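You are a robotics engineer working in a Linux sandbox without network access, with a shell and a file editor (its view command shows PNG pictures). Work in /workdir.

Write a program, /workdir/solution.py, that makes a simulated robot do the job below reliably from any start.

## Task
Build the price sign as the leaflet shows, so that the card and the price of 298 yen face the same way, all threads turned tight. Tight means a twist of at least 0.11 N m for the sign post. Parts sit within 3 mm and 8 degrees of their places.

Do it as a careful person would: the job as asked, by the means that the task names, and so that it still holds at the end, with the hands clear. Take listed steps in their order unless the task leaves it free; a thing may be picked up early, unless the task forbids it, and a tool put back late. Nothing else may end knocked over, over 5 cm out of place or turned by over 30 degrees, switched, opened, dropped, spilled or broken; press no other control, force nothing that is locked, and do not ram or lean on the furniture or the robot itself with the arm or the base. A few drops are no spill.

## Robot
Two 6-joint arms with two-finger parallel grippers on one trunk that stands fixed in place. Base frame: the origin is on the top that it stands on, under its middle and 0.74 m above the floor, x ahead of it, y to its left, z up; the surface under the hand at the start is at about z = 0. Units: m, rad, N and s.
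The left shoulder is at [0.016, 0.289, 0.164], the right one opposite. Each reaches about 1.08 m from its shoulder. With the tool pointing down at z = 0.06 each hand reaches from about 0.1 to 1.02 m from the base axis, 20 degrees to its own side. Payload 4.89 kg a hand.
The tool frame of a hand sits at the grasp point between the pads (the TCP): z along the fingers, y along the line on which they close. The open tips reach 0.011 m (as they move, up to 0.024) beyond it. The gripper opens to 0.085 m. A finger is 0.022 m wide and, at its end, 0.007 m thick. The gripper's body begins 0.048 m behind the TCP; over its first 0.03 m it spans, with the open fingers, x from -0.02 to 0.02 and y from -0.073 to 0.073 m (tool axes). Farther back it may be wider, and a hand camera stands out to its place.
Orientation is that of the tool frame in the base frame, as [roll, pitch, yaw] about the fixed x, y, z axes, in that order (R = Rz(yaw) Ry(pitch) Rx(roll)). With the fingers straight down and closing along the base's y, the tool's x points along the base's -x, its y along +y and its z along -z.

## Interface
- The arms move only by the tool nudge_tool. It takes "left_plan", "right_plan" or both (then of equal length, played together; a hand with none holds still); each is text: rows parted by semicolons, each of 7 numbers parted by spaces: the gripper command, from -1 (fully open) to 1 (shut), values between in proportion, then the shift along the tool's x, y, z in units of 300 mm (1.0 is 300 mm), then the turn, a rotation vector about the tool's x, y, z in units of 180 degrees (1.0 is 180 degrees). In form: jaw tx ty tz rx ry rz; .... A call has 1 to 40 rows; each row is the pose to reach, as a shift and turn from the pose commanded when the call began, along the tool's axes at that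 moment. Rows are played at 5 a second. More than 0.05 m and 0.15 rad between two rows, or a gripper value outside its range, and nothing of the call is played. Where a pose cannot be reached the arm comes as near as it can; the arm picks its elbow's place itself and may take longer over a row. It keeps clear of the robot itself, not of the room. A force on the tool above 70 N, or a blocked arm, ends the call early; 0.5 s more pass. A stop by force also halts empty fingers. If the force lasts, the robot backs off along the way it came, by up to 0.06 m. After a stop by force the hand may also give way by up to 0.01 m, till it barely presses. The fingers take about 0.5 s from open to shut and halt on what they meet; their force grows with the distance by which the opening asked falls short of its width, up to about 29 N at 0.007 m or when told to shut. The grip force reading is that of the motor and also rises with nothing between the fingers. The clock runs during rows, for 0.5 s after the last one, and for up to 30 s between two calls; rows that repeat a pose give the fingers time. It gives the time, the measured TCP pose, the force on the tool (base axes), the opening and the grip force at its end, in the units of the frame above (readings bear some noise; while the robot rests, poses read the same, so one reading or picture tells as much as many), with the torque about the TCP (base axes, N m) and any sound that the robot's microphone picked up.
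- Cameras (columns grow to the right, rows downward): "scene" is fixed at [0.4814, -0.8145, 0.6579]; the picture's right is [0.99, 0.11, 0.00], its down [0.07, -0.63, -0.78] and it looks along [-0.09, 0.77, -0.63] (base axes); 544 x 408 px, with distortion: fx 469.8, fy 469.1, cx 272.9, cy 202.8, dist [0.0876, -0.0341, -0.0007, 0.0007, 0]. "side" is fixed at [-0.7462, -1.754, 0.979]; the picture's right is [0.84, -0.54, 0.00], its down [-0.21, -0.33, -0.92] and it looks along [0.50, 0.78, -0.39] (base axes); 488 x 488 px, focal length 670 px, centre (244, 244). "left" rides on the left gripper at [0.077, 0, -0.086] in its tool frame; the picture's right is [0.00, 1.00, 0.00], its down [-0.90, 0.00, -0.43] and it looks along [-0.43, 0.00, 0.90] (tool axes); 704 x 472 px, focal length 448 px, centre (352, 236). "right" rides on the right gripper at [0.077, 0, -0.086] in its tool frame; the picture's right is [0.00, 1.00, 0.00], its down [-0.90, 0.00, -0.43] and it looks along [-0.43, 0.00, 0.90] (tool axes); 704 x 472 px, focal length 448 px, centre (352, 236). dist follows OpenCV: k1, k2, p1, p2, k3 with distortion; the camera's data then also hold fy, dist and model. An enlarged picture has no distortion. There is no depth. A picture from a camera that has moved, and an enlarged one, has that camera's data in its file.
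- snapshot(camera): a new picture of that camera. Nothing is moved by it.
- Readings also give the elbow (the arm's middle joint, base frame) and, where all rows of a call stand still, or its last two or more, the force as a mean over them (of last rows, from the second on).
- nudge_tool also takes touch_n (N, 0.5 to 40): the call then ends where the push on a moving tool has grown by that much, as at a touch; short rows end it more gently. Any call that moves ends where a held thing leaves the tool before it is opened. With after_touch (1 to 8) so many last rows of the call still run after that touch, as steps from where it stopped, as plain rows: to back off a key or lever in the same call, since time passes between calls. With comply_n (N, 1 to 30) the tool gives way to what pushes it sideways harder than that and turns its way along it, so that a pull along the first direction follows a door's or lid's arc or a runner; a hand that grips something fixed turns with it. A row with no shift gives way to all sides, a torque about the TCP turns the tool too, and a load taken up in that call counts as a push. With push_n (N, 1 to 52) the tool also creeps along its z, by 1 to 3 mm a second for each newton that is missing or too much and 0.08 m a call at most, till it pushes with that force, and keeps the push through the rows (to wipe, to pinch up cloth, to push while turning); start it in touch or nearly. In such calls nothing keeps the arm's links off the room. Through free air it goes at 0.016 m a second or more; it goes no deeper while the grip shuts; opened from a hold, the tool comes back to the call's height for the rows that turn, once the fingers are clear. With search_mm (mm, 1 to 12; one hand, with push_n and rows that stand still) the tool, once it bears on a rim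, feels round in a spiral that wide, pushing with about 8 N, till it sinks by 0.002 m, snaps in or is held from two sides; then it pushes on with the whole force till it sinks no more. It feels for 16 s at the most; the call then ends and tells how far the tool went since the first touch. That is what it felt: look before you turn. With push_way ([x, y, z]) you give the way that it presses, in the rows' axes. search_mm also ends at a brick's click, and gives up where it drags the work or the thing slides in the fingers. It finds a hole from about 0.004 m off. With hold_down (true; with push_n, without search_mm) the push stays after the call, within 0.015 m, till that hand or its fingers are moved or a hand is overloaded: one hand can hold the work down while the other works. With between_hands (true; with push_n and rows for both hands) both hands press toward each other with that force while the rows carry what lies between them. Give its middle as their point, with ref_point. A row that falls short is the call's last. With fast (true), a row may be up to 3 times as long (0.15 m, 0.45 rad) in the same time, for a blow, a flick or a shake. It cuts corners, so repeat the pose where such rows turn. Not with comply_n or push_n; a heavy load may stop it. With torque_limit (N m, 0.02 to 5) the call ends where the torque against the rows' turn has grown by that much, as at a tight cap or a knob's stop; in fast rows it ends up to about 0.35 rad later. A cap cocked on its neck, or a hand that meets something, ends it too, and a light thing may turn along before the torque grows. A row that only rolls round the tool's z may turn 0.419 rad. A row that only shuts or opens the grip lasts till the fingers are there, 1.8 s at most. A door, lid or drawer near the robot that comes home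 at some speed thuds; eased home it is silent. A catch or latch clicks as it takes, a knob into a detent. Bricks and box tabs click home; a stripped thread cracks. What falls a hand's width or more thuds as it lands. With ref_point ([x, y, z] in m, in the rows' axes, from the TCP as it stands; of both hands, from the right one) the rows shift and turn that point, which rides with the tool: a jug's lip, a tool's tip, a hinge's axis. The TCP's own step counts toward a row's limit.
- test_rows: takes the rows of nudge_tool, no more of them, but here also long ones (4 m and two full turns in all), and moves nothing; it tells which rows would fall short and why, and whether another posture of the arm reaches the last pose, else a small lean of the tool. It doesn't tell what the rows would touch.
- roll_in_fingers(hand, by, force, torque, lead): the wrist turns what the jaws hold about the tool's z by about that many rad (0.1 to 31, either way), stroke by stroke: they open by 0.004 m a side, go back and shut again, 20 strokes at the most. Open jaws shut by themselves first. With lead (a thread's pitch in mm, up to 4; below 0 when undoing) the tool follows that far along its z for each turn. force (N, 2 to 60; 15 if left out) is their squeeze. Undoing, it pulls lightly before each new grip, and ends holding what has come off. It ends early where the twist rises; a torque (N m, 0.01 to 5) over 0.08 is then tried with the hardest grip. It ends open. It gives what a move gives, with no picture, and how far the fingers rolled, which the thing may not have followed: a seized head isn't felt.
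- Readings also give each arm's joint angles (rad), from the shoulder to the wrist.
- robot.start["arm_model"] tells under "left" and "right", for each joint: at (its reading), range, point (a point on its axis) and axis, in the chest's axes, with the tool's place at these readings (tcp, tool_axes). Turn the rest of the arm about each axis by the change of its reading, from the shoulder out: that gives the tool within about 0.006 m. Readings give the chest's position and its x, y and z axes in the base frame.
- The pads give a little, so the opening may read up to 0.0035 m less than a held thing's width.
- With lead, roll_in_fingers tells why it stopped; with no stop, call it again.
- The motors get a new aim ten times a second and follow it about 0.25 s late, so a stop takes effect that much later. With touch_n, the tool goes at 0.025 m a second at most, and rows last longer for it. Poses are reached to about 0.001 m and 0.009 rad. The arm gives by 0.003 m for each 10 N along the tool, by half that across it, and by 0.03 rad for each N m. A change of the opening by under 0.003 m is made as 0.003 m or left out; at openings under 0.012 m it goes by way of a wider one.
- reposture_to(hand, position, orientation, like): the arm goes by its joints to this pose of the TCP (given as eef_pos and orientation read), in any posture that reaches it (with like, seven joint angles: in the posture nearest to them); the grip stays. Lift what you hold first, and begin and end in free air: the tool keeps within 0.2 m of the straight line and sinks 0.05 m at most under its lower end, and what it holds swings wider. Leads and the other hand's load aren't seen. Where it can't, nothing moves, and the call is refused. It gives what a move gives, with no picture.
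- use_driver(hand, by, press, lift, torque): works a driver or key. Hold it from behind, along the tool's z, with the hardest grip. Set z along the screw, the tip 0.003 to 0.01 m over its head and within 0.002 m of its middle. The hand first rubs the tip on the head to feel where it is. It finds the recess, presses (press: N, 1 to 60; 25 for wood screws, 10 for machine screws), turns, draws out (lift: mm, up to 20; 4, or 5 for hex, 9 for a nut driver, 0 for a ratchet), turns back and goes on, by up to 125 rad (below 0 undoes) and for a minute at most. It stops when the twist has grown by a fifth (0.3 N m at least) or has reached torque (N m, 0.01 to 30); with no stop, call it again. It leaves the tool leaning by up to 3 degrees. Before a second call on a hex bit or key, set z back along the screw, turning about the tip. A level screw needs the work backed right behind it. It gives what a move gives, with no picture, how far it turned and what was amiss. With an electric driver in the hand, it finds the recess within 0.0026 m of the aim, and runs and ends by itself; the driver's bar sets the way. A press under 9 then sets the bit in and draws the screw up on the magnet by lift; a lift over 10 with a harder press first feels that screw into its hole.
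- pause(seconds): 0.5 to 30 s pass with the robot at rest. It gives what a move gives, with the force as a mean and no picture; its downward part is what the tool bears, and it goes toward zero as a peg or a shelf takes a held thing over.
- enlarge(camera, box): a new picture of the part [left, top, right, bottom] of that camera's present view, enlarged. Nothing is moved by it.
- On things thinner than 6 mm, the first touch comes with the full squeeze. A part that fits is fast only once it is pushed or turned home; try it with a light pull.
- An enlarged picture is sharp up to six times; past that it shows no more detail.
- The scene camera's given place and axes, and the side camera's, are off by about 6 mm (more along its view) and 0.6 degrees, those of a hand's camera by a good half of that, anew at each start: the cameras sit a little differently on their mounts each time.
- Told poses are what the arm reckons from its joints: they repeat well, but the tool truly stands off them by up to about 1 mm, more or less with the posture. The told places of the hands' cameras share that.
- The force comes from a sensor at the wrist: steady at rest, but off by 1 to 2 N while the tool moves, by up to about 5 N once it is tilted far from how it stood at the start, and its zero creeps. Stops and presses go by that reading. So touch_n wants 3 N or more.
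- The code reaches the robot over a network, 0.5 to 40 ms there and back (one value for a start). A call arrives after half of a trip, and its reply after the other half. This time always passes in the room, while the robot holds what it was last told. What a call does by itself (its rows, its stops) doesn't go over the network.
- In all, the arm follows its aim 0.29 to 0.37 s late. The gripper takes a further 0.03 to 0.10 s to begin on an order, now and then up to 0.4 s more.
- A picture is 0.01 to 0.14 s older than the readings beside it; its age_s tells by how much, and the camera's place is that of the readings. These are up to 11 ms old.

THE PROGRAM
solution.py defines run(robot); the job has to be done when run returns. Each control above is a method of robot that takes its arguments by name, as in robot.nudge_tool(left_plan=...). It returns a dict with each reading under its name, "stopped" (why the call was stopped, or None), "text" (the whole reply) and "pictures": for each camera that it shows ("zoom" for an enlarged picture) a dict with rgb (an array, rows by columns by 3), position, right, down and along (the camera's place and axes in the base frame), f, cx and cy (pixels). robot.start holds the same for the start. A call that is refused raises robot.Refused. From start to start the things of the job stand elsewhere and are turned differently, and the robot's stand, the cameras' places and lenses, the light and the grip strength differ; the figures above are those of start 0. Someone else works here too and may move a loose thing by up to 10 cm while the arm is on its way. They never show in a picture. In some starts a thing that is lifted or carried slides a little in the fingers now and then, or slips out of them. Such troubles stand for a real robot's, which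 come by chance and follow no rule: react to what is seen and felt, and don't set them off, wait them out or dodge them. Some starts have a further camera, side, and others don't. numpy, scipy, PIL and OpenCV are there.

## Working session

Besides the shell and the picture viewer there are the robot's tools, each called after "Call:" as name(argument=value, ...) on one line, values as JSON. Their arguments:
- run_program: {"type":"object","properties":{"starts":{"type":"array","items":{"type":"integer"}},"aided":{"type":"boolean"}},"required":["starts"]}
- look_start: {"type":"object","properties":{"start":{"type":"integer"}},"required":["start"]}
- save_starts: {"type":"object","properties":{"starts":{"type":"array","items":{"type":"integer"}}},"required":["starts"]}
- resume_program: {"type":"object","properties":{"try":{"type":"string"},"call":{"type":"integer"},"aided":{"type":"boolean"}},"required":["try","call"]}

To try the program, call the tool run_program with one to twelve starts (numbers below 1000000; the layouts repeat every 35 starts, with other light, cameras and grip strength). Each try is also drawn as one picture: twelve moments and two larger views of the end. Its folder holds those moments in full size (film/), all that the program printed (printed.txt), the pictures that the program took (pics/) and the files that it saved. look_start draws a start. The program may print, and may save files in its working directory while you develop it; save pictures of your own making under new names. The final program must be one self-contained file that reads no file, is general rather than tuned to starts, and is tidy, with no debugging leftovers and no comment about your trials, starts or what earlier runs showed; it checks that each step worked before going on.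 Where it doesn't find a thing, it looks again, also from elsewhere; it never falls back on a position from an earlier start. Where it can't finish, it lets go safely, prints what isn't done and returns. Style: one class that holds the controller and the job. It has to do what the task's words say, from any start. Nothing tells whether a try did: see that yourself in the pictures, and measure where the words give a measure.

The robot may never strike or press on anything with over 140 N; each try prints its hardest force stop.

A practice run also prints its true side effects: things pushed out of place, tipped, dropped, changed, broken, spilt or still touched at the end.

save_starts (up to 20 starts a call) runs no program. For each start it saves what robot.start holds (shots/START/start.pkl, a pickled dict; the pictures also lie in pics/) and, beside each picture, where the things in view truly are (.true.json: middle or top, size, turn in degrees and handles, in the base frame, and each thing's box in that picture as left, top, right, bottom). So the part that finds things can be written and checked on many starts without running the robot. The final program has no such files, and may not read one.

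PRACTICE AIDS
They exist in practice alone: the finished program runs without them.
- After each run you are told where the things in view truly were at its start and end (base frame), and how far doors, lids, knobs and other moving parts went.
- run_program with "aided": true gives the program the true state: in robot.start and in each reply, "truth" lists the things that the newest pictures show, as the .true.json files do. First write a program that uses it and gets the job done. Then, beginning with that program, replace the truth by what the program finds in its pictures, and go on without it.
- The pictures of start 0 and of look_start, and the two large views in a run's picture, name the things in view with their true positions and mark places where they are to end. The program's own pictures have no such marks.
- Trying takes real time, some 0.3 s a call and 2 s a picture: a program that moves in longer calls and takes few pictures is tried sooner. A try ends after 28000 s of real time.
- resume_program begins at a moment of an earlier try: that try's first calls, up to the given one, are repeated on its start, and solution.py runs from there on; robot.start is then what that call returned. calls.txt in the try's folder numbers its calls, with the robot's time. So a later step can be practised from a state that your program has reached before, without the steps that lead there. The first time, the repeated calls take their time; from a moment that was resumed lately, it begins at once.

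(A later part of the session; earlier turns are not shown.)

```bash
cd /workdir; sed -n '/^1128 /,$p' runs/047_start360/log.txt | grep -v "  sight" | cut -c1-170 | head -90; echo; sed -n '/^555 /,/^772 /p' runs/047_start361/log.txt | cut -c1-260
```

```text
1128 c473 v101 SOUGHT cap [0.362 0.014 0.146] -> [0.363 0.124 0.011] up 0.00 on None true-est [0.0 1.1 -0.7] tilt 90
1128 c473 v101 INSPECT 4
1136 c475 v102 SEEKHOLDER foot
1136 c475 v102   confirm foot NO 0.85/216 w0.21 doubt [0.1 0.1] [1.8 0.9] true-est [-1.7 -2.4 0.5] tilt 0
1141 c477 v103   confirm foot ok 0.89/413 w0.48 doubt [0.1 0.1] [0.3 0.8] true-est [-0.3 -2.3 0.5] tilt 0
1141 c477 v103   INSP red rail ok 1.00/65 [0.2 -0.5 0.8] true-est [0.7 -2.3 0.0] tilt 0
1141 c477 v103   INSP cap NO 1.00/2 [0.0 -0.0 -0.0] true-est [-0.3 -2.3 0.0] tilt 0
1141 c477 v103   INSP card NO 1.00/4 [1.5 -0.1 0.0] true-est [0.7 -2.3 0.0] tilt 0
1141 c477 v103   INSP flag NO 0.00/0 [0.0 0.0 0.0] true-est [-1.7 2.3 0.5] tilt 0
1147 c479 v104 SEEKHOLDER foot
1147 c479 v104   confirm foot NO 0.89/618 w0.29 doubt [0.0 0.1] [1.4 -0.4] true-est [-1.7 -1.9 0.5] tilt 0
1147 c479 v104   confirm foot NO 0.89/619 w0.29 doubt [0.0 0.1] [0.0 -0.0] true-est [-1.7 -1.9 0.5] tilt 0
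1170 c481 v105   confirm foot NO 0.77/732 w0.23 doubt [0.0 0.0] [1.3 -0.4] true-est [-1.6 -1.9 0.5] tilt 0
1170 c481 v105   confirm foot NO 0.77/732 w0.22 doubt [0.0 0.0] [0.0 -0.0] true-est [-1.6 -1.9 0.5] tilt 0
1196 c483 v106   confirm foot ok 0.86/872 w0.77 doubt [0.0 0.0] [0.3 -0.8] true-est [-0.6 -1.5 0.5] tilt 0
1196 c483 v106   INSP cap NO 1.00/17 [-0.3 -0.3 0.2] true-est [-0.6 -1.1 0.0] tilt 0
1196 c483 v106   INSP card NO 1.00/6 [0.1 0.0 0.0] true-est [0.4 -1.5 0.0] tilt 0
1196 c483 v106   INSP flag NO 0.00/0 [0.0 0.0 0.0] true-est [-1.4 1.5 0.5] tilt 0
1196 c483 v106 TROUBLE cap: the cap is no longer in its place
1202 c484 v106 SEEK cap
1202 c484 v106 SEEKHOLDER foot
1205 c486 v107   confirm foot ok 0.99/189 w0.94 doubt [0.0 0.1] [0.4 0.4] true-est [-1.0 -1.9 0.5] tilt 0
1212 c488 v108 SOUGHT cap [0.363 0.124 0.011] -> [0.363 0.123 0.011] up 0.00 on None true-est [0.0 1.3 -0.4] tilt 90
1212 c488 v108 INSPECT 1
1218 c490 v109 SEEKHOLDER foot
1218 c490 v109   confirm foot NO 0.78/246 w0.07 doubt [0.1 0.1] [-1.6 1.9] true-est [0.5 -3.8 0.5] tilt 0
1227 c492 v110   confirm foot NO 0.71/340 w0.10 doubt [0.1 0.1] [-0.1 0.0] true-est [-1.0 -1.9 0.5] tilt 0
1227 c492 v110   confirm foot NO 0.71/340 w0.10 doubt [0.1 0.1] [0.0 0.0] true-est [-1.0 -1.9 0.5] tilt 0
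1251 c495 v111   confirm foot NO 0.75/495 w0.19 doubt [0.0 0.0] [-0.1 -0.8] true-est [-0.9 -1.1 0.5] tilt 0
1251 c495 v111   confirm foot NO 0.75/495 w0.19 doubt [0.0 0.0] [0.0 0.0] true-est [-0.9 -1.1 0.5] tilt 0
1273 c497 v112   confirm foot NO 0.77/591 w0.19 doubt [0.0 0.0] [-0.2 -0.8] true-est [-0.9 -1.1 0.5] tilt 0
1273 c497 v112   confirm foot NO 0.77/591 w0.19 doubt [0.0 0.0] [-0.0 -0.0] true-est [-0.9 -1.1 0.5] tilt 0
1297 c499 v113   confirm foot NO 0.77/591 w0.19 doubt [0.0 0.0] [-0.2 -0.8] true-est [-0.9 -1.1 0.5] tilt 0
1297 c499 v113   confirm foot NO 0.77/591 w0.19 doubt [0.0 0.0] [-0.0 -0.0] true-est [-0.9 -1.1 0.5] tilt 0
1329 c502 v114   confirm foot ok 0.79/658 w0.54 doubt [0.0 0.0] [-0.3 -0.7] 
1329 c502 v114   INSP red rail NO 1.00/2 [0.0 0.4 0.7] true-est [0.2 -1.2 0.0] tilt 0
1329 c502 v114 TROUBLE cap: the red rail is no longer in its place
1333 c503 v114 SEEK red rail
1333 c503 v114 SEEKHOLDER foot
1337 c505 v115   confirm foot ok 0.97/152 w1.00 doubt [0.0 0.1] [-0.3 0.5] true-est [-0.4 -1.6 0.5] tilt 0
1380 c511 v117 SOUGHT red rail [ 0.361 -0.091  0.124] -> [ 0.361 -0.091  0.125] up 1.00 on foot true-est [0.4 -1.2 -1.2] tilt 0
1441 c525 v123 SEEK cap
1441 c525 v123 SEEKHOLDER foot
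1448 c527 v124   confirm foot ok 0.79/111 w1.00 doubt [0.1 0.1] [-0.3 -0.6] true-est [-0.2 -1.0 0.5] tilt 0
1462 c531 v126 SOUGHT cap [0.363 0.123 0.011] -> [0.362 0.124 0.011] up 0.00 on None true-est [0.0 -0.2 -0.6] tilt 90
1462 c531 v126 INSPECT 1
1468 c533 v127 SEEKHOLDER foot
1468 c533 v127   confirm foot NO 0.80/255 w0.07 doubt [0.1 0.1] [0.4 -1.9] true-est [-0.6 0.9 0.5] tilt 0
1477 c535 v128   confirm foot ok 0.74/350 w0.98 doubt [0.1 0.1] [0.4 -0.0] true-est [-0.6 -0.9 0.5] tilt 0
1477 c535 v128   INSP red rail NO 0.00/0 [0.0 0.0 0.0] true-est [0.2 -0.5 -1.2] tilt 0
1486 c537 v129 SEEKHOLDER foot
1486 c537 v129   confirm foot ok 0.84/566 w0.69 doubt [0.0 0.1] [-0.0 -0.4] true-est [-0.6 -0.5 0.5] tilt 0
1486 c537 v129   INSP red rail ok 0.95/84 [0.3 0.5 -0.6] true-est [0.3 -0.1 -1.2] tilt 0
1486 c537 v129 grasp cap left tilt 54 w22 lean 36 gap 0.024 direct
1493 c539 v130   look ok 1.00/56 [0.0 -0.1] true-est [0.0 -0.1 -0.1] tilt 90
1495 c541 v131   look ok 1.00/56 [0.0 -0.1] true-est [0.0 -0.0 -0.5] tilt 90
1510 c546 v132   load 0.97/43 [-0.0 -0.5] -0.0deg true-est [0.1 -1.3 0.1] tilt 1
1510 c546 v132   confirm foot ok 0.86/139 w1.00 doubt [0.1 0.1] [-1.4 0.3] true-est [0.8 -0.8 0.5] tilt 0
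1520 c549 v133   side 1.00/28 [-1.4 -1.0] -1.3deg true-est [1.2 -0.9 0.6] tilt 1
1536 c554 v133   lowered 5 left 10.7 
1555 c555 v133   FELT [2.9 3.2 -11.6] 
1559 c558 v134   SEAT cap ok 0.89/43 [0.3 3.3 0.0] true-est [-0.6 3.3 0.0] tilt 0
1561 c559 v134 SEEK cap
1561 c559 v134 SEEKHOLDER foot
1565 c561 v135   confirm foot NO 0.43/207 w0.36 doubt [0.1 0.1] [-2.5 2.2] true-est [0.3 5.0 0.5] tilt 0
1571 c563 v136   confirm foot NO 0.30/355 w0.14 doubt [0.0 0.1] [-2.5 2.2] true-est [0.3 5.0 0.5] tilt 0
1571 c563 v136   confirm foot ok 0.60/385 w1.00 doubt [0.0 0.0] [0.0 -0.0] true-est [0.3 -0.6 0.5] tilt 0
1727 c588 v146 TROUBLE cap: the cap is nowhere to be seen
1759 c589 v146 SEEK cap
1759 c589 v146 SEEKHOLDER foot
1775 c593 v147   confirm foot ok 0.74/224 w0.91 doubt [0.1 0.1] [1.6 0.5] true-est [-1.3 -1.1 0.5] tilt 0
1788 c597 v149 SOUGHT cap [ 0.361 -0.196  0.146] -> [ 0.373 -0.193  0.148] up 1.00 on foot true-est [-0.6 -0.3 -1.5] tilt 0
1788 c597 v149 SEEK card
1788 c597 v149 SEEKHOLDER foot
1796 c599 v150   confirm foot ok 0.61/132 w0.78 doubt [0.1 0.1] [0.3 2.6] true-est [-1.4 -3.7 0.5] tilt 0
1854 c605 v153 SOUGHT card [ 0.362 -0.091  0.13 ] -> [ 0.369 -0.089  0.13 ] up 1.00 on foot true-est [-0.6 0.8 -0.1] tilt 3
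1887 c607 v154 read 0.97/144 0.97/144 [0.33]
1887 c607 v154 SEEK flag
1887 c607 v154 SEEKHOLDER foot
1894 c609 v155   confirm foot ok 0.84/170 w0.93 doubt [0.1 0.1] [-1.0 -2.7] true-est [-0.5 -1.0 0.5] tilt 0
2067 c630 v165 TROUBLE flag: the flag is nowhere to be seen
2098 c631 v165 SEEK flag
2098 c631 v165 SEEKHOLDER foot
2110 c634 v166   confirm foot ok 0.71/113 w0.57 doubt [0.1 0.1] [0.8 1.5] true-est [-1.2 -2.5 0.5] tilt 0
2148 c640 v169 SOUGHT flag [ 0.362 -0.091  0.208] -> [ 0.37  -0.089  0.208] up 1.00 on foot true-est [-0.9 3.8 0.5] tilt 3
2198 c662 v172   STRAIGHT 0.79/91 0.35/117 0.99/99 true-est [-0.4 2.0 -0.1] tilt 3
2198 c662 v172 INSPECT 5
2205 c664 v173 SEEKHOLDER foot
2205 c664 v173   confirm foot NO 0.94/222 w0.20 doubt [0.1 0.1] [-1.3 -0.8] true-est [0.0 -1.8 0.5] tilt 0
2213 c666 v174   confirm foot ok 0.93/335 w0.45 doubt [0.1 0.1] [-1.1 -1.0] true-est [-0.1 -1.5 0.5] tilt 0

555 c196 v47   STOP stopped in row 5 (right hand): the held thing left the tool; the commanded pose is now the measured one
555 c196 v47   FOLLOW [230.6 266.1 119.8] z [ 0.01  0.21 -0.98] at [235.9 364.6 179.2] ['put', 'put', 'hover', 'travel'] TEXT clock: 554.8 left_eef_pos: [-0.1871, 0.7595, 0.419] left_orientation: [-3.138, -0.002, -0.946] left_ft_force: [0.5, -0.8, -0.2] left_t
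555 c196 v47 TROUBLE tile yen: the right arm did not get there (stopped in row 5 (right hand): the held thing left the tool; the commanded pose is now the measured one)
559 c199 v47 SEEK tile yen
559 c199 v47 SEEKHOLDER tile rack
574 c204 v48   confirm tile rack ok 0.95/80 w0.93 doubt [0.1 0.1] [0.5 -0.8] true-est [-1.0 1.1 0.0] tilt 0
574 c204 v48   sight 1 5s [('1.00/44', [0.236, 0.367, 0.01], np.float64(0.97))]
588 c206 v49   sight 2 16s [('1.00/92', [0.236, 0.366, 0.011], np.float64(0.97))]
588 c206 v49 SOUGHT tile yen [0.236 0.366 0.   ] -> [0.236 0.366 0.011] up 0.97 on None true-est [0.4 0.1 1.1] tilt 14
619 c209 v50 read 1.00/46 1.00/46 [0.26]
619 c209 v50 INSPECT 3
624 c212 v51 SEEKHOLDER foot
624 c212 v51   confirm foot ok 0.75/284 w0.36 doubt [0.1 0.1] [3.6 -1.4] true-est [0.2 1.4 0.5] tilt 0
624 c212 v51   INSP tile 2 ok 0.92/41 [-0.4 0.1 0.0] true-est [-1.6 1.2 0.0] tilt 0
624 c212 v51   INSP tile 9 ok 0.97/45 [-0.5 -0.5 0.0] true-est [-0.4 1.3 0.0] tilt 0
624 c212 v51   INSP tile 8 ok 1.00/41 [-1.3 0.3 0.0] true-est [-1.2 1.5 0.0] tilt 0
624 c212 v51 grasp tile yen left tilt 63 w5 lean 49 gap 0.008 direct
632 c214 v52   look ok 0.95/60 [-1.0 1.1] true-est [1.3 -0.9 0.8] tilt 14
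634 c216 v53   look ok 0.99/60 [0.4 -0.2] true-est [0.9 -0.7 0.9] tilt 14
647 c221 v54   load 1.00/27 [-0.0 0.1] 0.0deg true-est [0.0 -0.3 0.5] tilt 1
647 c221 v54   confirm foot ok 0.94/114 w1.00 doubt [0.1 0.1] [-1.0 1.0] true-est [1.3 0.4 0.5] tilt 0
664 c224 v55   side 0.95/36 [0.1 1.2] 0.5deg true-est [-0.2 -0.4 -0.7] tilt 1
674 c227 v55   STOP stopped in row 2 (left hand): the force on the tool passed its limit at 85 N (the readings are from after the 
674 c227 v55   FOLLOW [359.5 -62.9 144.3] z [ 0.    0.89 -0.46] at [357.7 -64.8 160.3] ['put', 'insert', 'insert', 'go'] TEXT clock: 674.5 left_eef_pos: [0.3577, -0.0648, 0.1603] left_orientation: [3.115, -1.042, 1.585] left_ft_force: [0.6, -0.7, 1.5] left_tor
674 c227 v55 TROUBLE tile yen: the left arm did not get there (stopped in row 2 (left hand): the force on the tool passed its limit at 85 N (the readings are from after the stop); the commanded pose is now the measured one)
676 c229 v56   load 1.00/31 [0.2 0.5] -0.0deg true-est [0.2 -0.2 -1.1] tilt 3
682 c231 v57   load 1.00/31 [0.1 -0.5] 0.0deg true-est [-0.5 -0.4 -0.2] tilt 0
682 c231 v57   confirm tile rack ok 0.78/50 w0.33 doubt [0.1 0.1] [-1.9 1.1] true-est [0.9 0.0 0.0] tilt 0
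693 c234 v58   side 0.97/48 [-0.4 0.0] 0.1deg true-est [0.0 -0.6 -0.9] tilt 0
710 c239 v58   lowered 5 left 0.7 
716 c242 v58 SEEK tile yen
716 c242 v58 SEEKHOLDER tile rack
725 c244 v59   confirm tile rack ok 1.00/76 w1.00 doubt [0.1 0.1] [1.1 0.2] true-est [-0.1 -0.2 0.0] tilt 0
725 c244 v59   sight 1 4s [('1.05/26', [0.227, 0.218, 0.006], np.float64(1.0))]
735 c246 v60   sight 2 11s [('1.05/69', [0.228, 0.218, 0.006], np.float64(1.0))]
749 c248 v61   sight 3 15s [('0.98/112', [0.228, 0.218, 0.006], np.float64(1.0))]
749 c248 v61 SOUGHT tile yen [0.228 0.219 0.006] -> [0.228 0.218 0.006] up 1.00 on tile rack true-est [0.5 0.4 -0.0] tilt 0
772 c250 v62 read 1.00/43 1.00/43 [0.28]
```

```bash
cd /workdir/dev; cat p4_find.py; cat mont.py
```

```text
    # ------------------------------------------------------------------ finding things

    def shows(self, view, tint):
        """For each pixel of the picture, whether it has this colour."""
        if not view.masks:
            colours = cv2.GaussianBlur(view.rgb, (0, 0), 0.7) / self.greys[view.hand]
            sparse = colours[::4, ::4]
            greys = sparse[(sparse.min(2) > 0.5) & (np.ptp(sparse, axis=2) < 0.08)]
            colours /= np.median(greys) if len(greys) else 1.0
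            measures = np.dstack([self.tint(colours, "red"), self.tint(colours, "yellow"), colours.mean(2)])
            view.masks = {name: cv2.inRange(measures, *limits) for name, limits in COLOURS.items()}
        return view.masks[tint].astype(np.float32) / 255

    def colour_map(self, views, tint, xs, ys, height, things):
        """For each cell of a level grid, the share of the pictures in which it has this colour."""
        grid = np.stack([*np.meshgrid(xs, ys), np.full((len(ys), len(xs)), height)], -1)
        coarse, votes, voters = grid[2::4, 2::4], 0.01, 0.1
        for view in views:
            seen = self.in_sight(view, coarse.reshape(-1, 3), things, tint).reshape(coarse.shape[:2])
            seen = cv2.resize(seen.astype(np.float32), grid.shape[1::-1]) > 0.99
            pixels = self.project(view, grid).clip(-9, 999).astype(np.float32)
            votes = votes + seen * cv2.remap(self.shows(view, tint), pixels, None, cv2.INTER_LINEAR)
            voters = voters + seen
        return (votes / voters).astype(np.float32)

    def candidates(self, views, kind, cue, rest, area, things):
        """Poses in the area at which a patch of colour has the shape of this piece of the thing, with their scores."""
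        tint, _, first = cue
        middle = moved(rest, first).mean(0)
        pieces = [moved(rest, corners) - middle for name, is_body, corners in looks(kind, rest)
                  if name == tint and is_body or corners is first]
        pieces = [corners for corners in pieces if corners[:, 2].min() < 0.005]
        xs, ys = (np.arange(low, high, CELL) for low, high in zip(*area))
        colour = self.colour_map(views, tint, xs, ys, middle[2], things)
        radius = np.hypot(*np.vstack(pieces)[:, :2].T).max()
        size, count = int(radius / CELL) + 6, 1 if kind in ROUND_KINDS and stands(rest) else 12 + int(radius / 0.002)
        best, yaws = np.full(colour.shape, -1.0), np.zeros(colour.shape)
        for yaw in np.linspace(-np.pi, 0, count, endpoint=False):
            inside = np.zeros((2 * size + 1,) * 2, np.float32)
            for corners in pieces:
                cells = moved(turn(z=yaw), corners)[:, :2] / CELL + size
                cv2.fillConvexPoly(inside, cv2.convexHull(np.round(cells * 16).astype(np.int32)), 1.0, shift=4)
            around = cv2.dilate(inside, np.ones((9, 9))) - cv2.dilate(inside, np.ones((3, 3)))
            score = cv2.filter2D(colour, -1, inside / inside.sum() - 1.3 * around / around.sum(), borderType=0)
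            yaws[score > best], best = yaw, np.maximum(best, score)
        peaks = np.argwhere((best >= cv2.dilate(best, np.ones((11, 11)))) & (best > max(0.12, best.max() / 3)))
        for row, column in sorted(peaks, key=lambda cell: -best[tuple(cell)]):
            centre = np.array([[xs[column], ys[row], middle[2]]])
            if all(self.distance_to(thing, centre)[0] > 0.003 for thing in things):
                yield flat(*centre[0, :2], 0, yaws[row, column]) @ shift(*-middle[:2]) @ rest, best[row, column]

    def search(self, views, kind, rest, area, but, most):
        """The fits of those things of this kind in the area that are not known yet, the surest first."""
        known, found = [thing for thing in self.things if but is None or but not in (thing, thing.holder)], []
        cues = looks(kind, rest)[:2 if kind == "tube" else 1]
        for pose, score in chain(*(islice(self.candidates(views, kind, cue, rest, area, known), most) for cue in cues)):
            shown = [view for view in views if self.in_sight(view, moved(pose, cues[0][2]), []).any()]
            fit = self.locate_on_table(shown, kind, pose, 0.008, 0.006 if kind in ROUND_KINDS else 0.012, but)
            fit.score, outline = score, moved(fit.pose, self.corners(kind))
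            base = np.array([[*outline.mean(0)[:2], outline[:, 2].min() + 0.003]])
            is_free = not stands(rest) or all(self.distance_to(thing, base)[0] > 0 for thing in known)
            if fit.count > 20 and is_free and all(apart(fit.pose, other.pose) > 0.015 for other in found):
                found.append(fit)
        return sorted(found, key=lambda fit: -fit.share - fit.score / 2)

    # ------------------------------------------------------------------ looking about

    def vantages(self, hand, points, facing, before=(), but=None):
        """Rated poses of the tool from which the hand sees the points, unlike the views before; the best first."""
        options, middle = [], points.mean(0)
        for lean, azimuth, distance in product((0.1, 0.45, 0.75, 1.0), ROUND, (0.32, 0.42, 0.52)):
            ray = moved(turn(z=azimuth) @ turn(y=lean), UP)
            eye = middle + distance * ray
            tool = flat(*eye, azimuth + np.pi) @ turn(y=0.3 - lean) @ DOWN @ shift(*-CAMERA[:3, 3])
            if self.body_gap(hand, tool, FULL_OPENING) < 0.015:
                continue
            spheres = np.vstack([self.hand_shape(tool, FULL_OPENING), self.arm_shape(hand, tool).bulk])
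            if (spheres[:, 2] - spheres[:, 3]).min() > self.headroom and self.room_gap(spheres) > 0.04:
                view = self.view_from(hand, tool, self.aim[OTHER[hand]], FULL_OPENING)
                seen = self.in_sight(view, points, [thing for thing in self.things if thing is not but]).mean()
                is_stale = any(np.linalg.norm(self.camera(view)[:3, 3] - eye) < 0.12 for view in before)
                rating = 3 * seen + min(ray @ facing, 0.75) - distance - 0.1 * apart(tool, self.aim[hand]) - 0.6 * is_stale
                options.append(Record(rating=rating, hand=hand, tool=tool))
        return sorted(options, key=lambda option: -option.rating)

    def go_and_look(self, points, facing=UP, before=(), but=None):
        """Brings the better placed of the empty hands to where it sees the points, and tells which."""
        options = []
        for hand, bearing in product([hand for hand in HANDS if not self.held[hand]], PARKS[:2]):
            with self.supposing():
                self.suppose_parked(hand, bearing)
                options += [(option.rating + 0.1 * (hand == self.busy) + 0.1 * bearing, hand, bearing, option.tool)
                            for option in self.vantages(hand, points, facing, before, but)[:4]]
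        for _, hand, bearing, tool in sorted(options, key=lambda option: -option[0]):
            self.set_opening(hand, FULL_OPENING)
            with self.supposing():
                self.suppose_parked(hand, bearing)
                if not self.way_to(hand, tool):
                    continue
            self.make_way(hand, bearing)
            self.travel(hand, tool)
            return hand
        raise Trouble("no hand gets a view of the place")

    def more_views(self, views, near):
        """Adds views of the table, one at a time: of the places least seen so far, from that point outward."""
        spots = np.array([(x, y, 0.015) for x in np.arange(-0.13, 0.6, 0.03) for y in np.arange(-0.62, 0.6, 0.03)])
        bases = np.array([ARM_BASE, ARM_BASE * MIRROR["left"], (0, 0, 0)])
        free = np.linalg.norm((spots[:, None] - bases)[..., :2], axis=2).min(1) > 0.095
        spots = spots[np.all([free] + [self.distance_to(thing, spots) > 0.01 for thing in self.things], 0)]
        cost = np.linalg.norm((spots - near)[:, :2], axis=1)
        for _ in range(10):
            seen = sum(self.in_sight(view, spots, self.things) * 1.0 for view in views)
            spot = spots[np.argmin(cost + 0.35 * seen)]
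            patch = np.linalg.norm(spots - spot, axis=1) < 0.07
            cost[patch] += 0.2
            views.append(self.picture(self.go_and_look(spots[patch], UP, views)))
            yield

    def add(self, kind, pose, holder=None, entry=0.0):
        """Notes a thing; a part that comes on a holder has its home there."""
        seat = holder and inverse(holder.pose) @ pose
        home = holder and Record(holder=holder, seat=seat, entry=entry)
        self.things.append(Record(kind=kind, name=kind, pose=pose, holder=holder, seat=seat, home=home,
                                  grip=None, first_grip=None, pinch=None, is_read=True, is_snug=False))
        return self.things[-1]

    def place(self, thing, pose):
        """Notes where a thing is now, and with it what it holds."""
        thing.pose = pose
        for part in self.things:
            if part.holder is thing:
                part.pose = pose @ part.seat
        if thing.holder:
            thing.seat = inverse(thing.holder.pose) @ pose
            if thing.home and thing.home.holder is thing.holder and stands(pose):
                thing.home.seat = thing.seat

    def look_down(self, hand):
        """Pictures of the hand's half of the table from above; they also tell how its camera sits."""
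        views, fingers, side = [], [], MIRROR[hand][1]
        for x, y, yaw in SURVEY:
            self.travel(hand, flat(x, y * side, 0.52, yaw * side) @ turn(y=CAMERA_TILT) @ DOWN @ shift(*-CAMERA[:3, 3]))
            views.append(self.picture(hand))
            fingers += [self.picture(hand, window) for window in FINGER_WINDOWS if len(views) < 3]
        if not self.calibrate(hand, views + fingers):
            raise Trouble(f"the {hand} camera does not show its fingers as it should")
        self.park(hand)
        return views

    def on_pegs(self, views):
        """The fits of those posts on the peg block that are not known yet, the surest first."""
        seats = [self.the("peg block").pose @ shift(x, 0, 0.012) for x in PEGS]
        fits = [self.locate_on_table(views, "post", seat, 0.002, 0.004) for seat in seats
                if all(apart(seat, thing.pose) > 0.02 for thing in self.things if thing.kind == "post")]
        return sorted((fit for fit in fits if fit.count > 20), key=lambda fit: -fit.share)

    def survey(self):
        """Finds everything on the table and reads the tiles and the card."""
        for hand in HANDS:
            self.go(hand, self.at_height(self.aim[hand], 0.4))
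        self.park("left")
        views, found = self.look_down("right") + self.look_down("left"), {}
        for kind, count in STOCK.items():
            for _ in range(count):
                for _ in chain([None], self.more_views(views, np.array([0.3, 0, 0]))):
                    area = FAR_SIDE if kind == "leaflet" else TABLE
                    fits = self.on_pegs(views) if kind == "post" else self.search(views, kind, np.eye(4), area, None, 40)
                    if fits and fits[0].share > (0.4 if kind == "leaflet" else SURE):
                        break
                else:
                    raise Trouble(f"a {kind} is nowhere to be seen")
                found[kind] = self.add(kind, fits[0].pose, found["peg block"] if kind == "post" else None, 0.014)
        self.sign, self.headroom = found["foot"], 0.12
        tiles = [self.add("tile", found["tile rack"].pose @ shift(x, 0, 0.006), found["tile rack"], 0.014) for x in RACK_SLOTS]
        self.read(tiles)
        self.read([self.add("card", found["card rack"].pose @ shift(z=0.006), found["card rack"], 0.014)])
        for tile, index in zip(tiles, linear_sum_assignment([-self.likeness(tile.print) for tile in tiles])[1]):
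            tile.name = f"tile {MARKS[index]}"

    def read(self, parts):
        """Looks at flat parts that stand in a row, or at a part that has fallen, till it is known which way each faces."""
        unread, before = list(parts), []
        front, read_face = (UP, self.read_slots) if parts[0].kind in RAILS else ((0, -1, 0), self.read_print)
        for part in parts:
            part.is_read = False
        for _ in range(6):
            points = np.vstack([moved(part.pose, PRINTS[part.kind][::4, ::4].reshape(-1, 3)) for part in unread])
            before.append(self.close_up(self.go_and_look(points, unread[0].pose[:3, :3] @ front, before), points))
            unread = [part for part in unread if not read_face(before[-1], part)]
            if not unread:
                return
        raise Trouble(f"it cannot be seen which way the {parts[0].kind} faces")

    def read_slots(self, view, rail):
        """Turns the rail's pose over if the side taken for its top has no slots; tells whether the picture shows that side."""
        fitted = Record(kind=rail.kind, pose=self.locate_on_table([view], rail.kind, rail.pose, 0.002, 0.004, rail).pose)
        top = moved(fitted.pose, PRINTS[rail.kind])
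        seen = self.in_sight(view, top.reshape(-1, 3), self.standing_near(rail.pose, rail) + [fitted]).reshape(top.shape[:2]).all(0)
        rail.is_read = seen.sum() > 11
        if rail.is_read:
            rows = self.colours(view, self.project(view, top[:, seen]))[..., 0].mean(1)
            if rows[4:9].min() > 0.9 * min(rows[:3].max(), rows[-3:].max()):
                self.place(rail, rail.pose @ shift(z=0.022) @ turn(x=np.pi))
        return rail.is_read

    def read_print(self, view, part):
        """Notes the print on the face that the picture shows and turns the part's pose to match; tells whether that settles it."""
        fit = max((self.locate([view], part.kind, part.pose, (0.002, 0.001, 0.0005, 0.01, 0.005, 0.01), reach, part)
                   for reach in (0.003, 0.008)), key=lambda fit: fit.share)
        face = moved(fit.pose, PRINTS[part.kind])
        if (fit.share < 0.3 or self.in_sight(view, face.reshape(-1, 3), self.standing_near(part.pose, part)).mean() < 0.85
                or moved(inverse(part.pose), self.camera(view)[:3, 3])[1] > 0):
            return False
        colours = self.colours(view, self.project(view, face))
        part.print = np.clip(3 - 4 * colours[..., 1] / np.percentile(colours[..., 1], 85), 0, 1)
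        if part.print.mean() < 0.04:
            self.place(part, part.pose @ turn(z=np.pi))
            return part.pose[2, 1] > 0.3
        if part.kind == "card":
            # The golden croquettes are pictured left of the text.
            yellow, part.is_read = self.tint(colours, "yellow"), True
            is_upright = yellow[:, :9].mean() > yellow[:, -9:].mean()
        else:
            likeness = self.likeness(part.print)
            part.is_read = likeness.max() > 0.7 and part.name in ("tile", f"tile {MARKS[likeness.argmax()]}")
            is_upright = part.print[:12].mean() > 0.04 or likeness.max() > 0.5
        if not is_upright:
            self.place(part, self.upended(part))
        return part.is_read or not is_upright

    def upended(self, part):
        """The pose of a flat part with its top and bottom edges changed over."""
        return part.pose @ shift(z=self.corners(part.kind)[:, 2].max()) @ turn(y=np.pi)

    @staticmethod
    def likeness(face):
        """How well the print on a tile's face agrees with each of the marks."""
        sample = cv2.resize(face[2:30, 4:21].astype(np.float32), GLYPHS.shape[:0:-1], interpolation=cv2.INTER_AREA)
        sample, *glyphs = (unit(pattern.ravel() - pattern.mean()) for pattern in (sample, *GLYPHS))
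        return np.array(glyphs) @ sample

    def confirm(self, views, holder):
        """Tells whether the pictures show the holder and its load about where they were, and notes just where."""
        fit = self.locate_with_load(views, holder, (0.002, 0.002, 0, 0, 0, 0.02), 0.005)
        if fit.share > 0.5 and fit.worst > 0.3 and fit.doubt[:2].max() < 0.001:
            self.place(holder, fit.pose)
            return True
        return False

    def track(self, views, holder):
        """Tells whether the pictures show the holder where it was, or two or more of them at a new place."""
        if self.confirm(views, holder):
            return True
        if len(views) < 2:
            return False
        last = holder.pose

        def best_fit(guesses):
            fits = [self.locate_with_load(views, holder, (0.008, 0.008, 0, 0, 0, 0.08), 0.012, guess) for guess in guesses]
            return max(fits, key=lambda fit: fit.share * (fit.count > 20)).pose
        found = self.search(views, holder.kind, np.eye(4), (last[:2, 3] - 0.28, last[:2, 3] + 0.28), holder, 14)[:3]
        pose = best_fit([last] + [fit.pose @ turn(z=np.pi * (fit.pose[:3, 0] @ last[:3, 0] < 0)) for fit in found])
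        # A holder whose ends are hidden looks much the same further along.
        self.place(holder, best_fit(pose @ shift(along) for along in (0, 0.022, -0.022, 0.044, -0.044)))
        if self.confirm(views, holder):
            return True
        self.place(holder, last)
        return False

    def seek_holder(self, holder, views):
        for _ in chain([None], self.more_views(views, holder.pose[:3, 3].copy())):
            if views and self.track(views, holder):
                return
        raise Trouble(f"the {holder.name} is nowhere to be seen")

    def oddness(self, thing, pose):
        """How much speaks against the thing resting at this pose: some if it would float, all if it would cut into something."""
        points = moved(pose, self.corners(thing.kind, 0.003))
        points = points[self.distance_to(Record(kind=thing.kind, pose=pose), points) < 0.0003]
        gaps = np.min([self.distance_to(other, points) for other in self.things if other is not thing], 0)
        least = min(gaps.min(), points[:, 2].min())
        return 1.0 if least < -0.003 or (gaps < -0.0015).mean() > 0.015 else 0.25 * (least > 0.003)

    def sightings(self, views, thing, places, radius):
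        """Fits of a lost part: at these places, or near where it was, standing or fallen over; each with its holder."""
        for place in places:
            for rise in [0] if thing.kind in LEANING else np.arange(0, place.entry + 0.004, 0.008):
                fit = self.locate_seated(views, thing, shift(z=rise) @ self.pose_of(place))
                fit.holder, fit.rating = place.holder, fit.share + 0.05 - rise
                yield fit
            for cocked in COCKED.get(thing.kind, ()):
                freedom = 0.004, 0.0007, 0.002, 0.03, 0.08, 0.02
                fit = self.locate(views, thing.kind, self.pose_of(place) @ cocked, freedom, 0.006, thing, shift(z=0.02))
                fit.holder, fit.rating = None, fit.share
                yield fit
        area = np.clip(thing.pose[:2, 3] + [[-radius], [radius]], *TABLE)
        rests = [np.eye(4)] * (thing.kind != "card") + [turn(z=yaw) @ rest for rest in FALLEN.get(thing.kind, ()) for yaw in (0, np.pi)]
        for rest, level in product(rests, (0, 0.011, 0.02)):
            for level_fit in self.search(views, thing.kind, shift(z=level) @ rest, area, thing, 4 if stands(rest) else 2):
                fits = [level_fit]
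                if (not stands(rest) or thing.kind in RAILS) and len(views) > 1:
                    fits.append(self.locate_on_table(views, thing.kind, level_fit.pose, 0.005, 0.008, thing, 0.005))
                for fit in fits:
                    fit.holder, fit.rating = None, fit.share - 0.06 * (fit is not level_fit) + min(level_fit.score - 0.3, 0)
                    fit.rating -= self.oddness(thing, fit.pose)
                    yield fit

    def seek(self, thing, places=()):
        """Finds a part that is not where it was thought to be, and makes sure of it from a second side."""
        views, checked = [], []
        places = [place for place in places if apart(self.pose_of(place), thing.pose) < 0.25]
        for holder in dict.fromkeys(place.holder for place in places):
            self.seek_holder(holder, views)
        explorer = self.more_views(views, thing.pose[:3, 3].copy())
        for _ in range(12):
            fits = [fit for fit in self.sightings(views, thing, places, 0.15 + 0.04 * len(views)) if fit.count > 25] if views else []
            fit = max(fits, key=lambda fit: fit.rating, default=None)
            if fit and fit.rating > 0.35:
                points = moved(fit.pose, self.corners(thing.kind))
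                witnesses = sum(self.in_sight(view, points, self.standing_near(fit.pose, thing)).mean() > 0.5 for view in views)
                if fit.rating > SURE and witnesses > 1:
                    thing.holder = fit.holder
                    return self.place(thing, fit.pose)
                if sum(np.linalg.norm(points.mean(0) - spot) < 0.04 for spot in checked) < 2:
                    checked.append(points.mean(0))
                    views.append(self.picture(self.go_and_look(points + 0.003 * UP, UP, views, thing)))
                    continue
            next(explorer, None)
        raise Trouble(f"the {thing.name} is nowhere to be seen")
import sys, cv2, numpy as np
def montage(out, files, cols=2, size=None, label=True):
    ims=[]
    for f in files:
        im=cv2.imread(f) if isinstance(f,str) else f.copy()
        if size is None: size=(im.shape[1],im.shape[0])
        im=cv2.resize(im,size,interpolation=cv2.INTER_AREA if im.shape[1]>size[0] else cv2.INTER_CUBIC)
        if label and isinstance(f,str): cv2.putText(im,f.split('/')[-1][:-4],(4,16),0,0.55,(255,0,255),1)
        ims.append(im)
    while len(ims)%cols: ims.append(np.zeros_like(ims[0]))
    cv2.imwrite(out,np.vstack([np.hstack(ims[i:i+cols]) for i in range(0,len(ims),cols)]))
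if __name__=='__main__':
    a=sys.argv[1:]
    size=None
    if 'x' in a[2] and a[2][0].isdigit(): size=tuple(int(v) for v in a.pop(2).split('x'))
    montage(a[0],a[2:],int(a[1]),size)
```

```bash
cd /workdir/dev; rm -f m1.png; R=../runs/047_start360; python3 mont.py m1.png 3 470x315 $R/v096_*.png $R/v097_*.png $R/v102_*.png $R/v109_*.png $R/v132_*.png $R/v133_*.png $R/v134_*.png $R/v172_*.png ../runs/047_start361/v055_*.png; grep -E "^(1073|1080|1089|1100) " $R/log.txt | grep confirm | cut -c1-150; grep -c "confirm foot NO" ../runs/04[67]*/log.txt;  grep -c "confirm foot ok" ../runs/04[67]*/log.txt
```

```text
1080 c462 v96   confirm foot NO 0.75/216 w0.00 doubt [0.1 0.1] [0.1 1.1] true-est [-1.3 -2.4 0.5] tilt 0
1089 c464 v97   confirm foot ok 0.80/307 w0.71 doubt [0.1 0.1] [-0.2 0.7] true-est [-0.9 -2.0 0.5] tilt 0
1100 c466 v98   confirm foot ok 0.85/522 w0.86 doubt [0.1 0.1] [-0.1 0.0] true-est [-0.9 -2.0 0.5] tilt 0
../runs/046_start204/log.txt:0
../runs/046_start351/log.txt:1
../runs/046_start356/log.txt:1
../runs/046_start359/log.txt:1
../runs/047_start356/log.txt:12
../runs/047_start360/log.txt:23
../runs/047_start361/log.txt:5
../runs/046_start204/log.txt:33
../runs/046_start351/log.txt:33
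../runs/046_start356/log.txt:30
../runs/046_start359/log.txt:32
../runs/047_start356/log.txt:27
../runs/047_start360/log.txt:36
../runs/047_start361/log.txt:29
```

View /workdir/dev/m1.png

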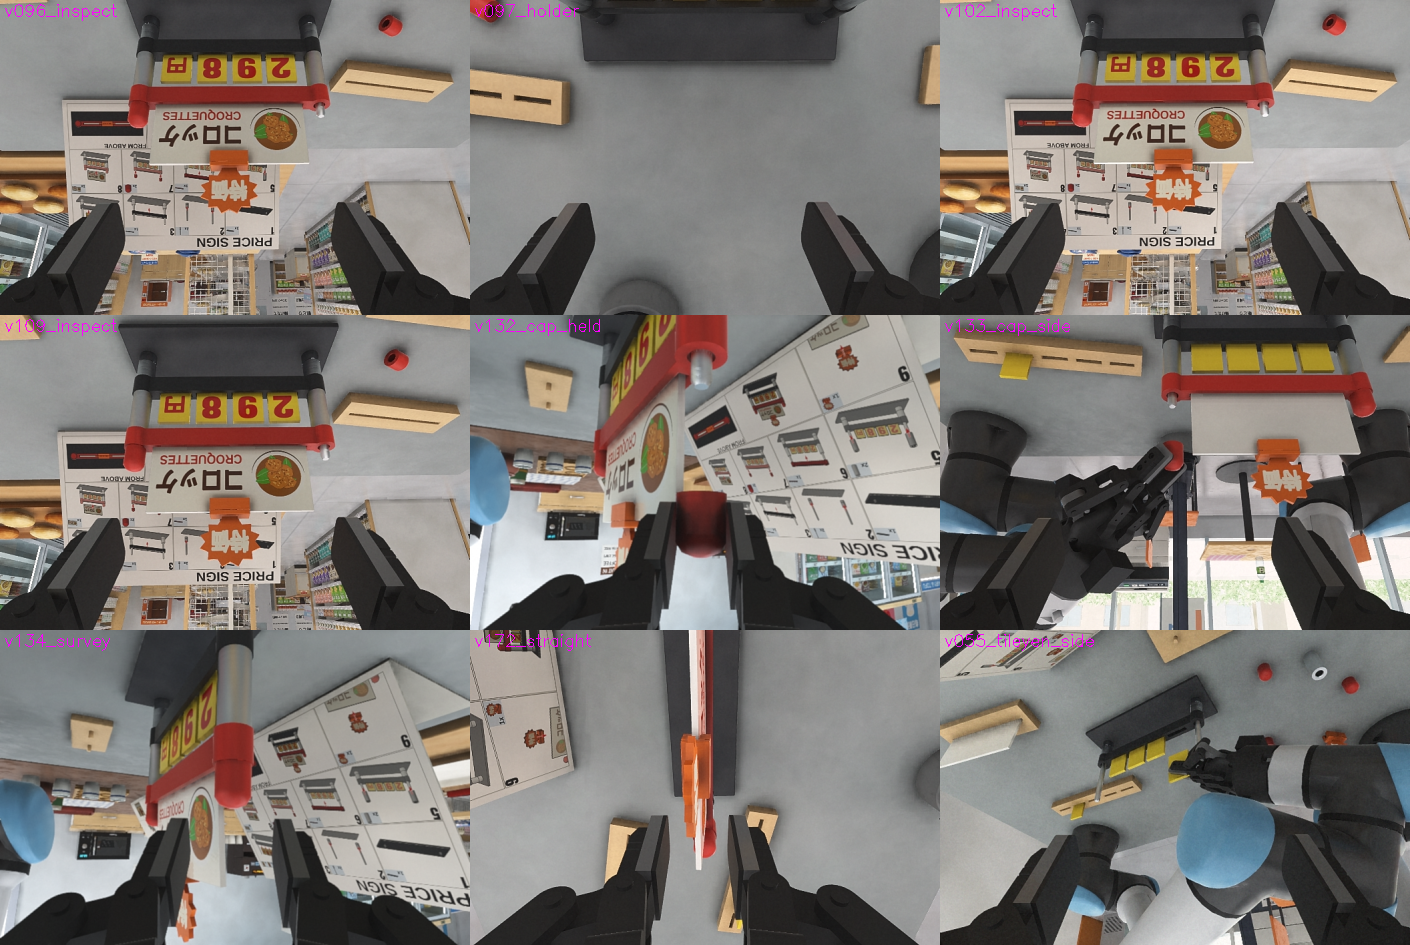

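```bash
cd /workdir/dev; sed -n 160,314p p3_plan.py; cat off.py | head -60
```

```text
    # ------------------------------------------------------------------ choosing grips

    @staticmethod
    def stand_off(grasp):
        """The pose from which a part is looked at and approached."""
        return shift(z=0.03) @ grasp @ shift(z=-0.085)

    def grasp_gap(self, way, part, other_tool):
        gap = 1.0
        for pose in (way.tool, shift(z=0.03) @ way.tool, self.stand_off(way.tool)):
            gap = min(gap, self.work_gap(way.hand, pose, way.pinch.opening, other_tool, part))
            if gap < -0.03 or gap < 0 and self.room_gap(self.hand_shape(pose, way.pinch.opening), part) < 0:
                return -1.0
        return gap

    def placing(self, hand, part, hold, goal, turns, other_tool=None):
        """The turn of the goal that suits a part that is held like this best, and the room to spare with it."""
        opening = min(hold.pinch.width + 0.014, hold.pinch.opening)

        def rating(angle):
            tool = goal @ turn(z=angle) @ inverse(hold.grip)
            if tool[2, 2] > -0.4:
                return -1.0, angle, -1.0
            gap = min(self.work_gap(hand, shift(z=rise) @ tool, opening, other_tool, part) for rise in (0, 0.04, 0.12))
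            roll = abs(self.arm_shape(hand, tool).roll) if gap > -0.03 else np.pi
            return min(gap, 0.012) - 0.001 * roll, angle, gap
        return max(map(rating, turns))[1:]

    def finger_tips(self, tool, opening):
        return moved(tool, list(product((-0.011, 0.011), (-opening / 2, opening / 2), [self.tip_reach(opening)])))

    def within(self, part, tool, width):
        """The tool's pose in the part, drawn back till the finger tips pass neither its underside nor the side it lies on;
        a fallen rail is held by its upper half, so that it can be tipped over."""
        outline, up = self.corners(part.kind), part.pose[2, :3]
        side = np.argmax(np.abs(up))
        under = 0.0005 if part.kind == "tile" else 0.0125 if part.kind in RAILS and not stands(part.pose) else 0.002
        for axis, spare in ((UP, 0.002), (np.eye(3)[side] * np.sign(up[side]), under)):
            tool = shift(*axis * max((outline @ axis).min() + spare - (self.finger_tips(tool, width) @ axis).min(), 0)) @ tool
        return tool

    def grasps(self, part):
        """The ways to take a part, the plainest first."""
        ways, is_standing = [], stands(part.pose)
        for rank, hold in enumerate(PINCHES[part.kind][:1 if is_standing else None]):
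            yaws = ROUND if part.kind in ROUND_KINDS and is_standing else (0, np.pi)
            for place, yaw, tilt in product(hold.places, yaws, TILTS if is_standing else ALL_TILTS):
                in_part = hold.frame @ shift(place) @ turn(z=yaw) @ turn(y=tilt) @ DOWN @ shift(z=-PINCH_DEPTH)
                if (part.pose @ in_part)[2, 2] > -0.4 or abs((part.pose @ in_part)[2, 1]) > 0.6:
                    continue
                drawn_back = self.within(part, in_part, hold.width)
                tool, palm = part.pose @ drawn_back, self.hand_shape(part.pose @ drawn_back, hold.width)[-6:]
                bite = -self.distance_to(part, moved(tool, [(x, 0, self.tip_reach(hold.width) - 0.002) for x in (-0.009, 0, 0.009)]))
                misses = sum(np.allclose(tool, miss, atol=0.3) and apart(tool, miss) < 0.03 for miss in self.misses)
                if misses > 1 or (self.distance_to(part, palm[:, :3]) < palm[:, 3] - 0.002).any() or not is_standing and (
                        bite.max() < -0.001 or self.finger_tips(tool, hold.opening)[:, 2].min() < -0.001
                        or part.kind == "post" and hold.mounts):
                    continue
                cost = np.arccos(-tool[2, 2].clip(-1, 1)) + 12 * abs(place) + 0.5 * misses
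                if not is_standing:
                    can_stand, *can_lie = [(rest @ in_part)[2, 2] < -0.55 for rest in (np.eye(4), *LAID[part.kind])]
                    cost += 1.5 * (not can_stand) * (2 - any(can_lie)) + abs(tool[2, 1]) + 0.1 * rank
                for hand in HANDS:
                    if arm := self.arm_shape(hand, tool):
                        ways.append(Record(hand=hand, tool=tool, grip=inverse(drawn_back), pinch=hold,
                                           mounts=hold.mounts and place == 0,
                                           cost=cost + 0.04 * abs(arm.roll) + 0.1 * (hand != self.busy)))
        return sorted(ways, key=lambda way: way.cost)

    def rated_grasps(self, part, goal):
        """The ways to take a part that leave room for the hand, the best first; direct ones also mount it."""
        waiting = []
        for way in self.grasps(part):
            while waiting and waiting[0].rating <= way.cost:
                yield waiting.pop(0)
            way.park = self.best_park(way.hand, [way.tool, self.stand_off(way.tool)])
            other_tool = self.park_pose(OTHER[way.hand], way.park)
            way.gap = self.grasp_gap(way, part, other_tool)
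            if way.gap > -0.02:
                way.turn, room = self.placing(way.hand, part, way, goal, TURNS[part.kind], other_tool) if way.mounts else (0, -1)
                way.direct = room > 0
                way.rating = (way.cost + 0.7 * (not way.direct) + 0.08 * PARKS.index(way.park)
                              + 30 * max(0.008 - way.gap, 0) + 400 * np.clip(-way.gap, 0, 0.01))
                waiting = sorted(waiting + [way], key=lambda other: other.rating)
        yield from waiting

    def choose_grasp(self, part, target, stops, tries, least_gap):
        """The best way to take the part that the arm can follow through to the target, with so many stopovers at most."""
        goal = self.pose_of(target)
        for way in islice(self.rated_grasps(part, goal), tries):
            if way.gap < least_gap or not (stops or way.direct):
                continue
            with self.supposing(part):
                hand = way.hand
                self.suppose_parked(hand, way.park)
                if self.way_to(hand, self.stand_off(way.tool)):
                    self.held[hand], self.aim[hand] = part, shift(z=0.03) @ way.tool
                    part.grip, part.pinch = way.grip, way.pinch
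                    if (self.way_to(hand, self.lookout(hand, goal @ turn(z=way.turn), target.entry)) if way.direct
                            else stops == np.inf or self.stopover(hand, target, stops - 1)):
                        return way
        return None

    @staticmethod
    def pose_of(place):
        return place.holder.pose @ place.seat if place.holder else place.seat

    def the(self, kind):
        return next(thing for thing in self.things if thing.kind == kind)

    def empty_slots(self, part, rests=(np.eye(4),)):
        """The places that hold a tile or the card, upright or in these poses, and are not taken."""
        rack = self.the(f"{part.kind} rack")
        slots = [Record(holder=rack, seat=shift(x, 0, 0.006), entry=0.014) for x in (RACK_SLOTS if part.kind == "tile" else [0])]
        slots += [Record(holder=self.sign, seat=shift(x, 0, 0.056), entry=0.016) for x in SLOTS if part.kind == "tile"]
        others = [other for other in self.things if other.kind == part.kind and other is not part]
        return [Record(**{**vars(slot), "seat": slot.seat @ turn(z=yaw) @ rest}) for slot, yaw, rest in product(slots, (0, np.pi), rests)
                if all(apart(other.pose, self.pose_of(slot)) > 0.02 for other in others)]

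    def free_spots(self, hand, part, rests):
        """The places where the held part can be let go in one of these poses, with it or the finger tips on the table;
        the roomy and handy ones first."""
        rests = [shift(z=max(0.001 - self.finger_tips(rest @ inverse(part.grip), part.pinch.width)[:, 2].min(), 0)) @ rest
                 for rest in rests if (rest @ inverse(part.grip))[2, 2] < -0.4]
        middle, base = self.corners(part.kind).mean(0), shift(*ARM_BASE * MIRROR[hand])
        spots = [flat(x, y, 0, yaw) @ shift(*-moved(rest, middle)[:2]) @ rest for rest in rests
                 for x, y, yaw in product(np.arange(0.16, 0.53, 0.04), np.arange(-0.4, 0.5, 0.04), ROUND[::3])]
        spots.sort(key=lambda spot: abs(apart(spot, base) - 0.42) + 0.5 * apart(spot, self.aim[hand]))
        for least, most in ((0.04, np.inf), (0.02, 0.04)):
            for spot in spots:
                if least < self.gap_around(part, spot) <= most:
                    yield Record(holder=None, seat=spot, entry=0.0)

    def stopover(self, hand, target, stops):
        """A place where the held part can be put down to be taken anew, standing or, with one more stop, lying; or None."""
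        part = self.held[hand]
        choices = [(0, self.empty_slots(part) if part.kind in LEANING else self.free_spots(hand, part, [np.eye(4)]))]
        if part.kind in RAILS and part.grip[2, 2] > -0.4:
            choices, target = [(0, self.free_spots(hand, part, TIPPED[part.pinch.width]))], None
        elif stops and part.kind == "card":
            choices.append((1, self.empty_slots(part, LAID["card"])))
        elif stops:
            choices.append((1, self.free_spots(hand, part, LAID[part.kind])))
        for stops, places in choices:
            roomy = (place for place in places
                     if self.placing(hand, part, part, self.pose_of(place), [0])[1] > (0 if place.holder else 0.008))
            for place in islice(roomy, 20):
                over = shift(z=place.entry + 0.05) @ self.pose_of(place) @ inverse(part.grip)
                with self.supposing(part):
                    self.held[hand], self.aim[hand] = None, over
                    part.pose = self.pose_of(place) if place.holder else resting(part.kind, place.seat)[0]
                    leads_on = target is None or self.choose_grasp(part, target, stops, 2 + stops, 0.003)
                if leads_on and self.way_to(hand, over):
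                    return place
        return None
"""Offline harness: rebuilds views from saved pictures."""
import sys,pickle,glob,time; sys.path[:0]=['/workdir/dev']
from lib import *
from mont import montage
np.set_printoptions(precision=2,suppress=True,linewidth=220)
RUNS=sorted(glob.glob('/workdir/runs/013_*'))+[d for d in sorted(glob.glob('/workdir/runs/016_*')) if not d.endswith('start1')]
class Off(SignBuilder):
    def __init__(s,d,cal=True):
        s.d=d; s.mounts=dict.fromkeys(HANDS,CAMERA); s.greys=dict.fromkeys(HANDS,np.full(3,140.)); s.things=[]; s.held=dict.fromkeys(HANDS); s.sign=None
        s.files=[f for f in sorted(glob.glob(d+'/v*.pkl')) if 'hand' in pickle.load(open(f,'rb'))]
        if cal:
            import os
            if cal!='new' and os.path.exists(d+'/cal.pk'): s.mounts,s.greys=pickle.load(open(d+'/cal.pk','rb')); return
            vs=[s.load(f) for f in s.files if 'survey' in f or 'fing' in f]
            s.cal={h:s.calibrate(h,[v for v in vs if v.hand==h]) for h in HANDS}
            pickle.dump((s.mounts,s.greys),open(d+'/cal.pk','wb'))
    def tool(s,h): return s.p['tool'] if h==s.p['hand'] else s.p['aims'][h]
    def opening(s,h): return s.p['opening'] if h==s.p['hand'] else s.p.get('other_opening',0.085)
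    def load(s,f):
        s.p=p=pickle.load(open(f,'rb')); p['rgb']=cv2.imread(f[:-4]+'.png')[:,:,::-1]
        h=p['hand']; v=s.view_from(h,p['tool'],p['aims'][OTHER[h]],p['opening']); v.rgb=p['rgb'].astype(np.float32); v.f=p['f']; v.centre=np.array([p['cx'],p['cy']])-0.5; v.p=p; v.name=f.split('/')[-1][:-4]; v.truth=[t for t in map(true_thing,p['truth'] or []) if t]; return v
    def views(s,pat): return [s.load(f) for f in s.files if pat in f.split('/')[-1]]
    def draw(s,v,kind,pose,things=(),im=None,col=(0,255,0),k=2):
        if im is None: im=cv2.resize(v.rgb[:,:,::-1].astype(np.uint8),None,fx=k,fy=k,interpolation=cv2.INTER_CUBIC)
        for tint,pts,ways in s.edges(v,kind,pose,list(things)):
            for u in s.project(v,moved(pose,pts)): cv2.circle(im,tuple(int(a) for a in ((u+0.5)*k-0.5)*16),16,col,-1,cv2.LINE_AA,4)
        return im
class Run(Off):
    """State as the program had it at a saved picture."""
    def __init__(s,d): super().__init__(d if '/' in d else '/workdir/runs/'+d,cal=False)
    def at(s,n):
        v=s.load([f for f in s.files if '/v%03d_'%n in f][0]); p=v.p; s.mounts,s.greys=p['mounts'],p['greys']
        s.things=[Record(**t) for t in p['things']]
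        for t in s.things:
            t.is_read=True; t.home=None
            t.pinch=Record(**t.pinch) if getattr(t,'pinch',None) else PINCHES.get(t.kind,[None])[0]
            t.holder=next((x for x in s.things if x.name==t.holder),None) if t.holder else None
        s.held=dict.fromkeys(HANDS); s.part=None
        if p['held']: s.part=s.held[p['busy']]=min([t for t in s.things if t.name==p['held']['name']],key=lambda t:np.abs(t.pose-p['held']['pose']).sum())
        s.sign=s.things[0] if s.things else None; return v
    def get(s,name): return [t for t in s.things if t.name==name][0]
    def show(s,v,things,k=1,box=None,poses={}):
        im=None
        for t in things: im=s.draw(v,t.kind,poses.get(t.name,t.pose),[x for x in s.things if x is not t],im,k=k)
        if im is None: im=cv2.resize(v.rgb[:,:,::-1].astype(np.uint8),None,fx=k,fy=k)
        cv2.putText(im,v.name,(4,16),0,0.55,(255,0,255),1); return im
```

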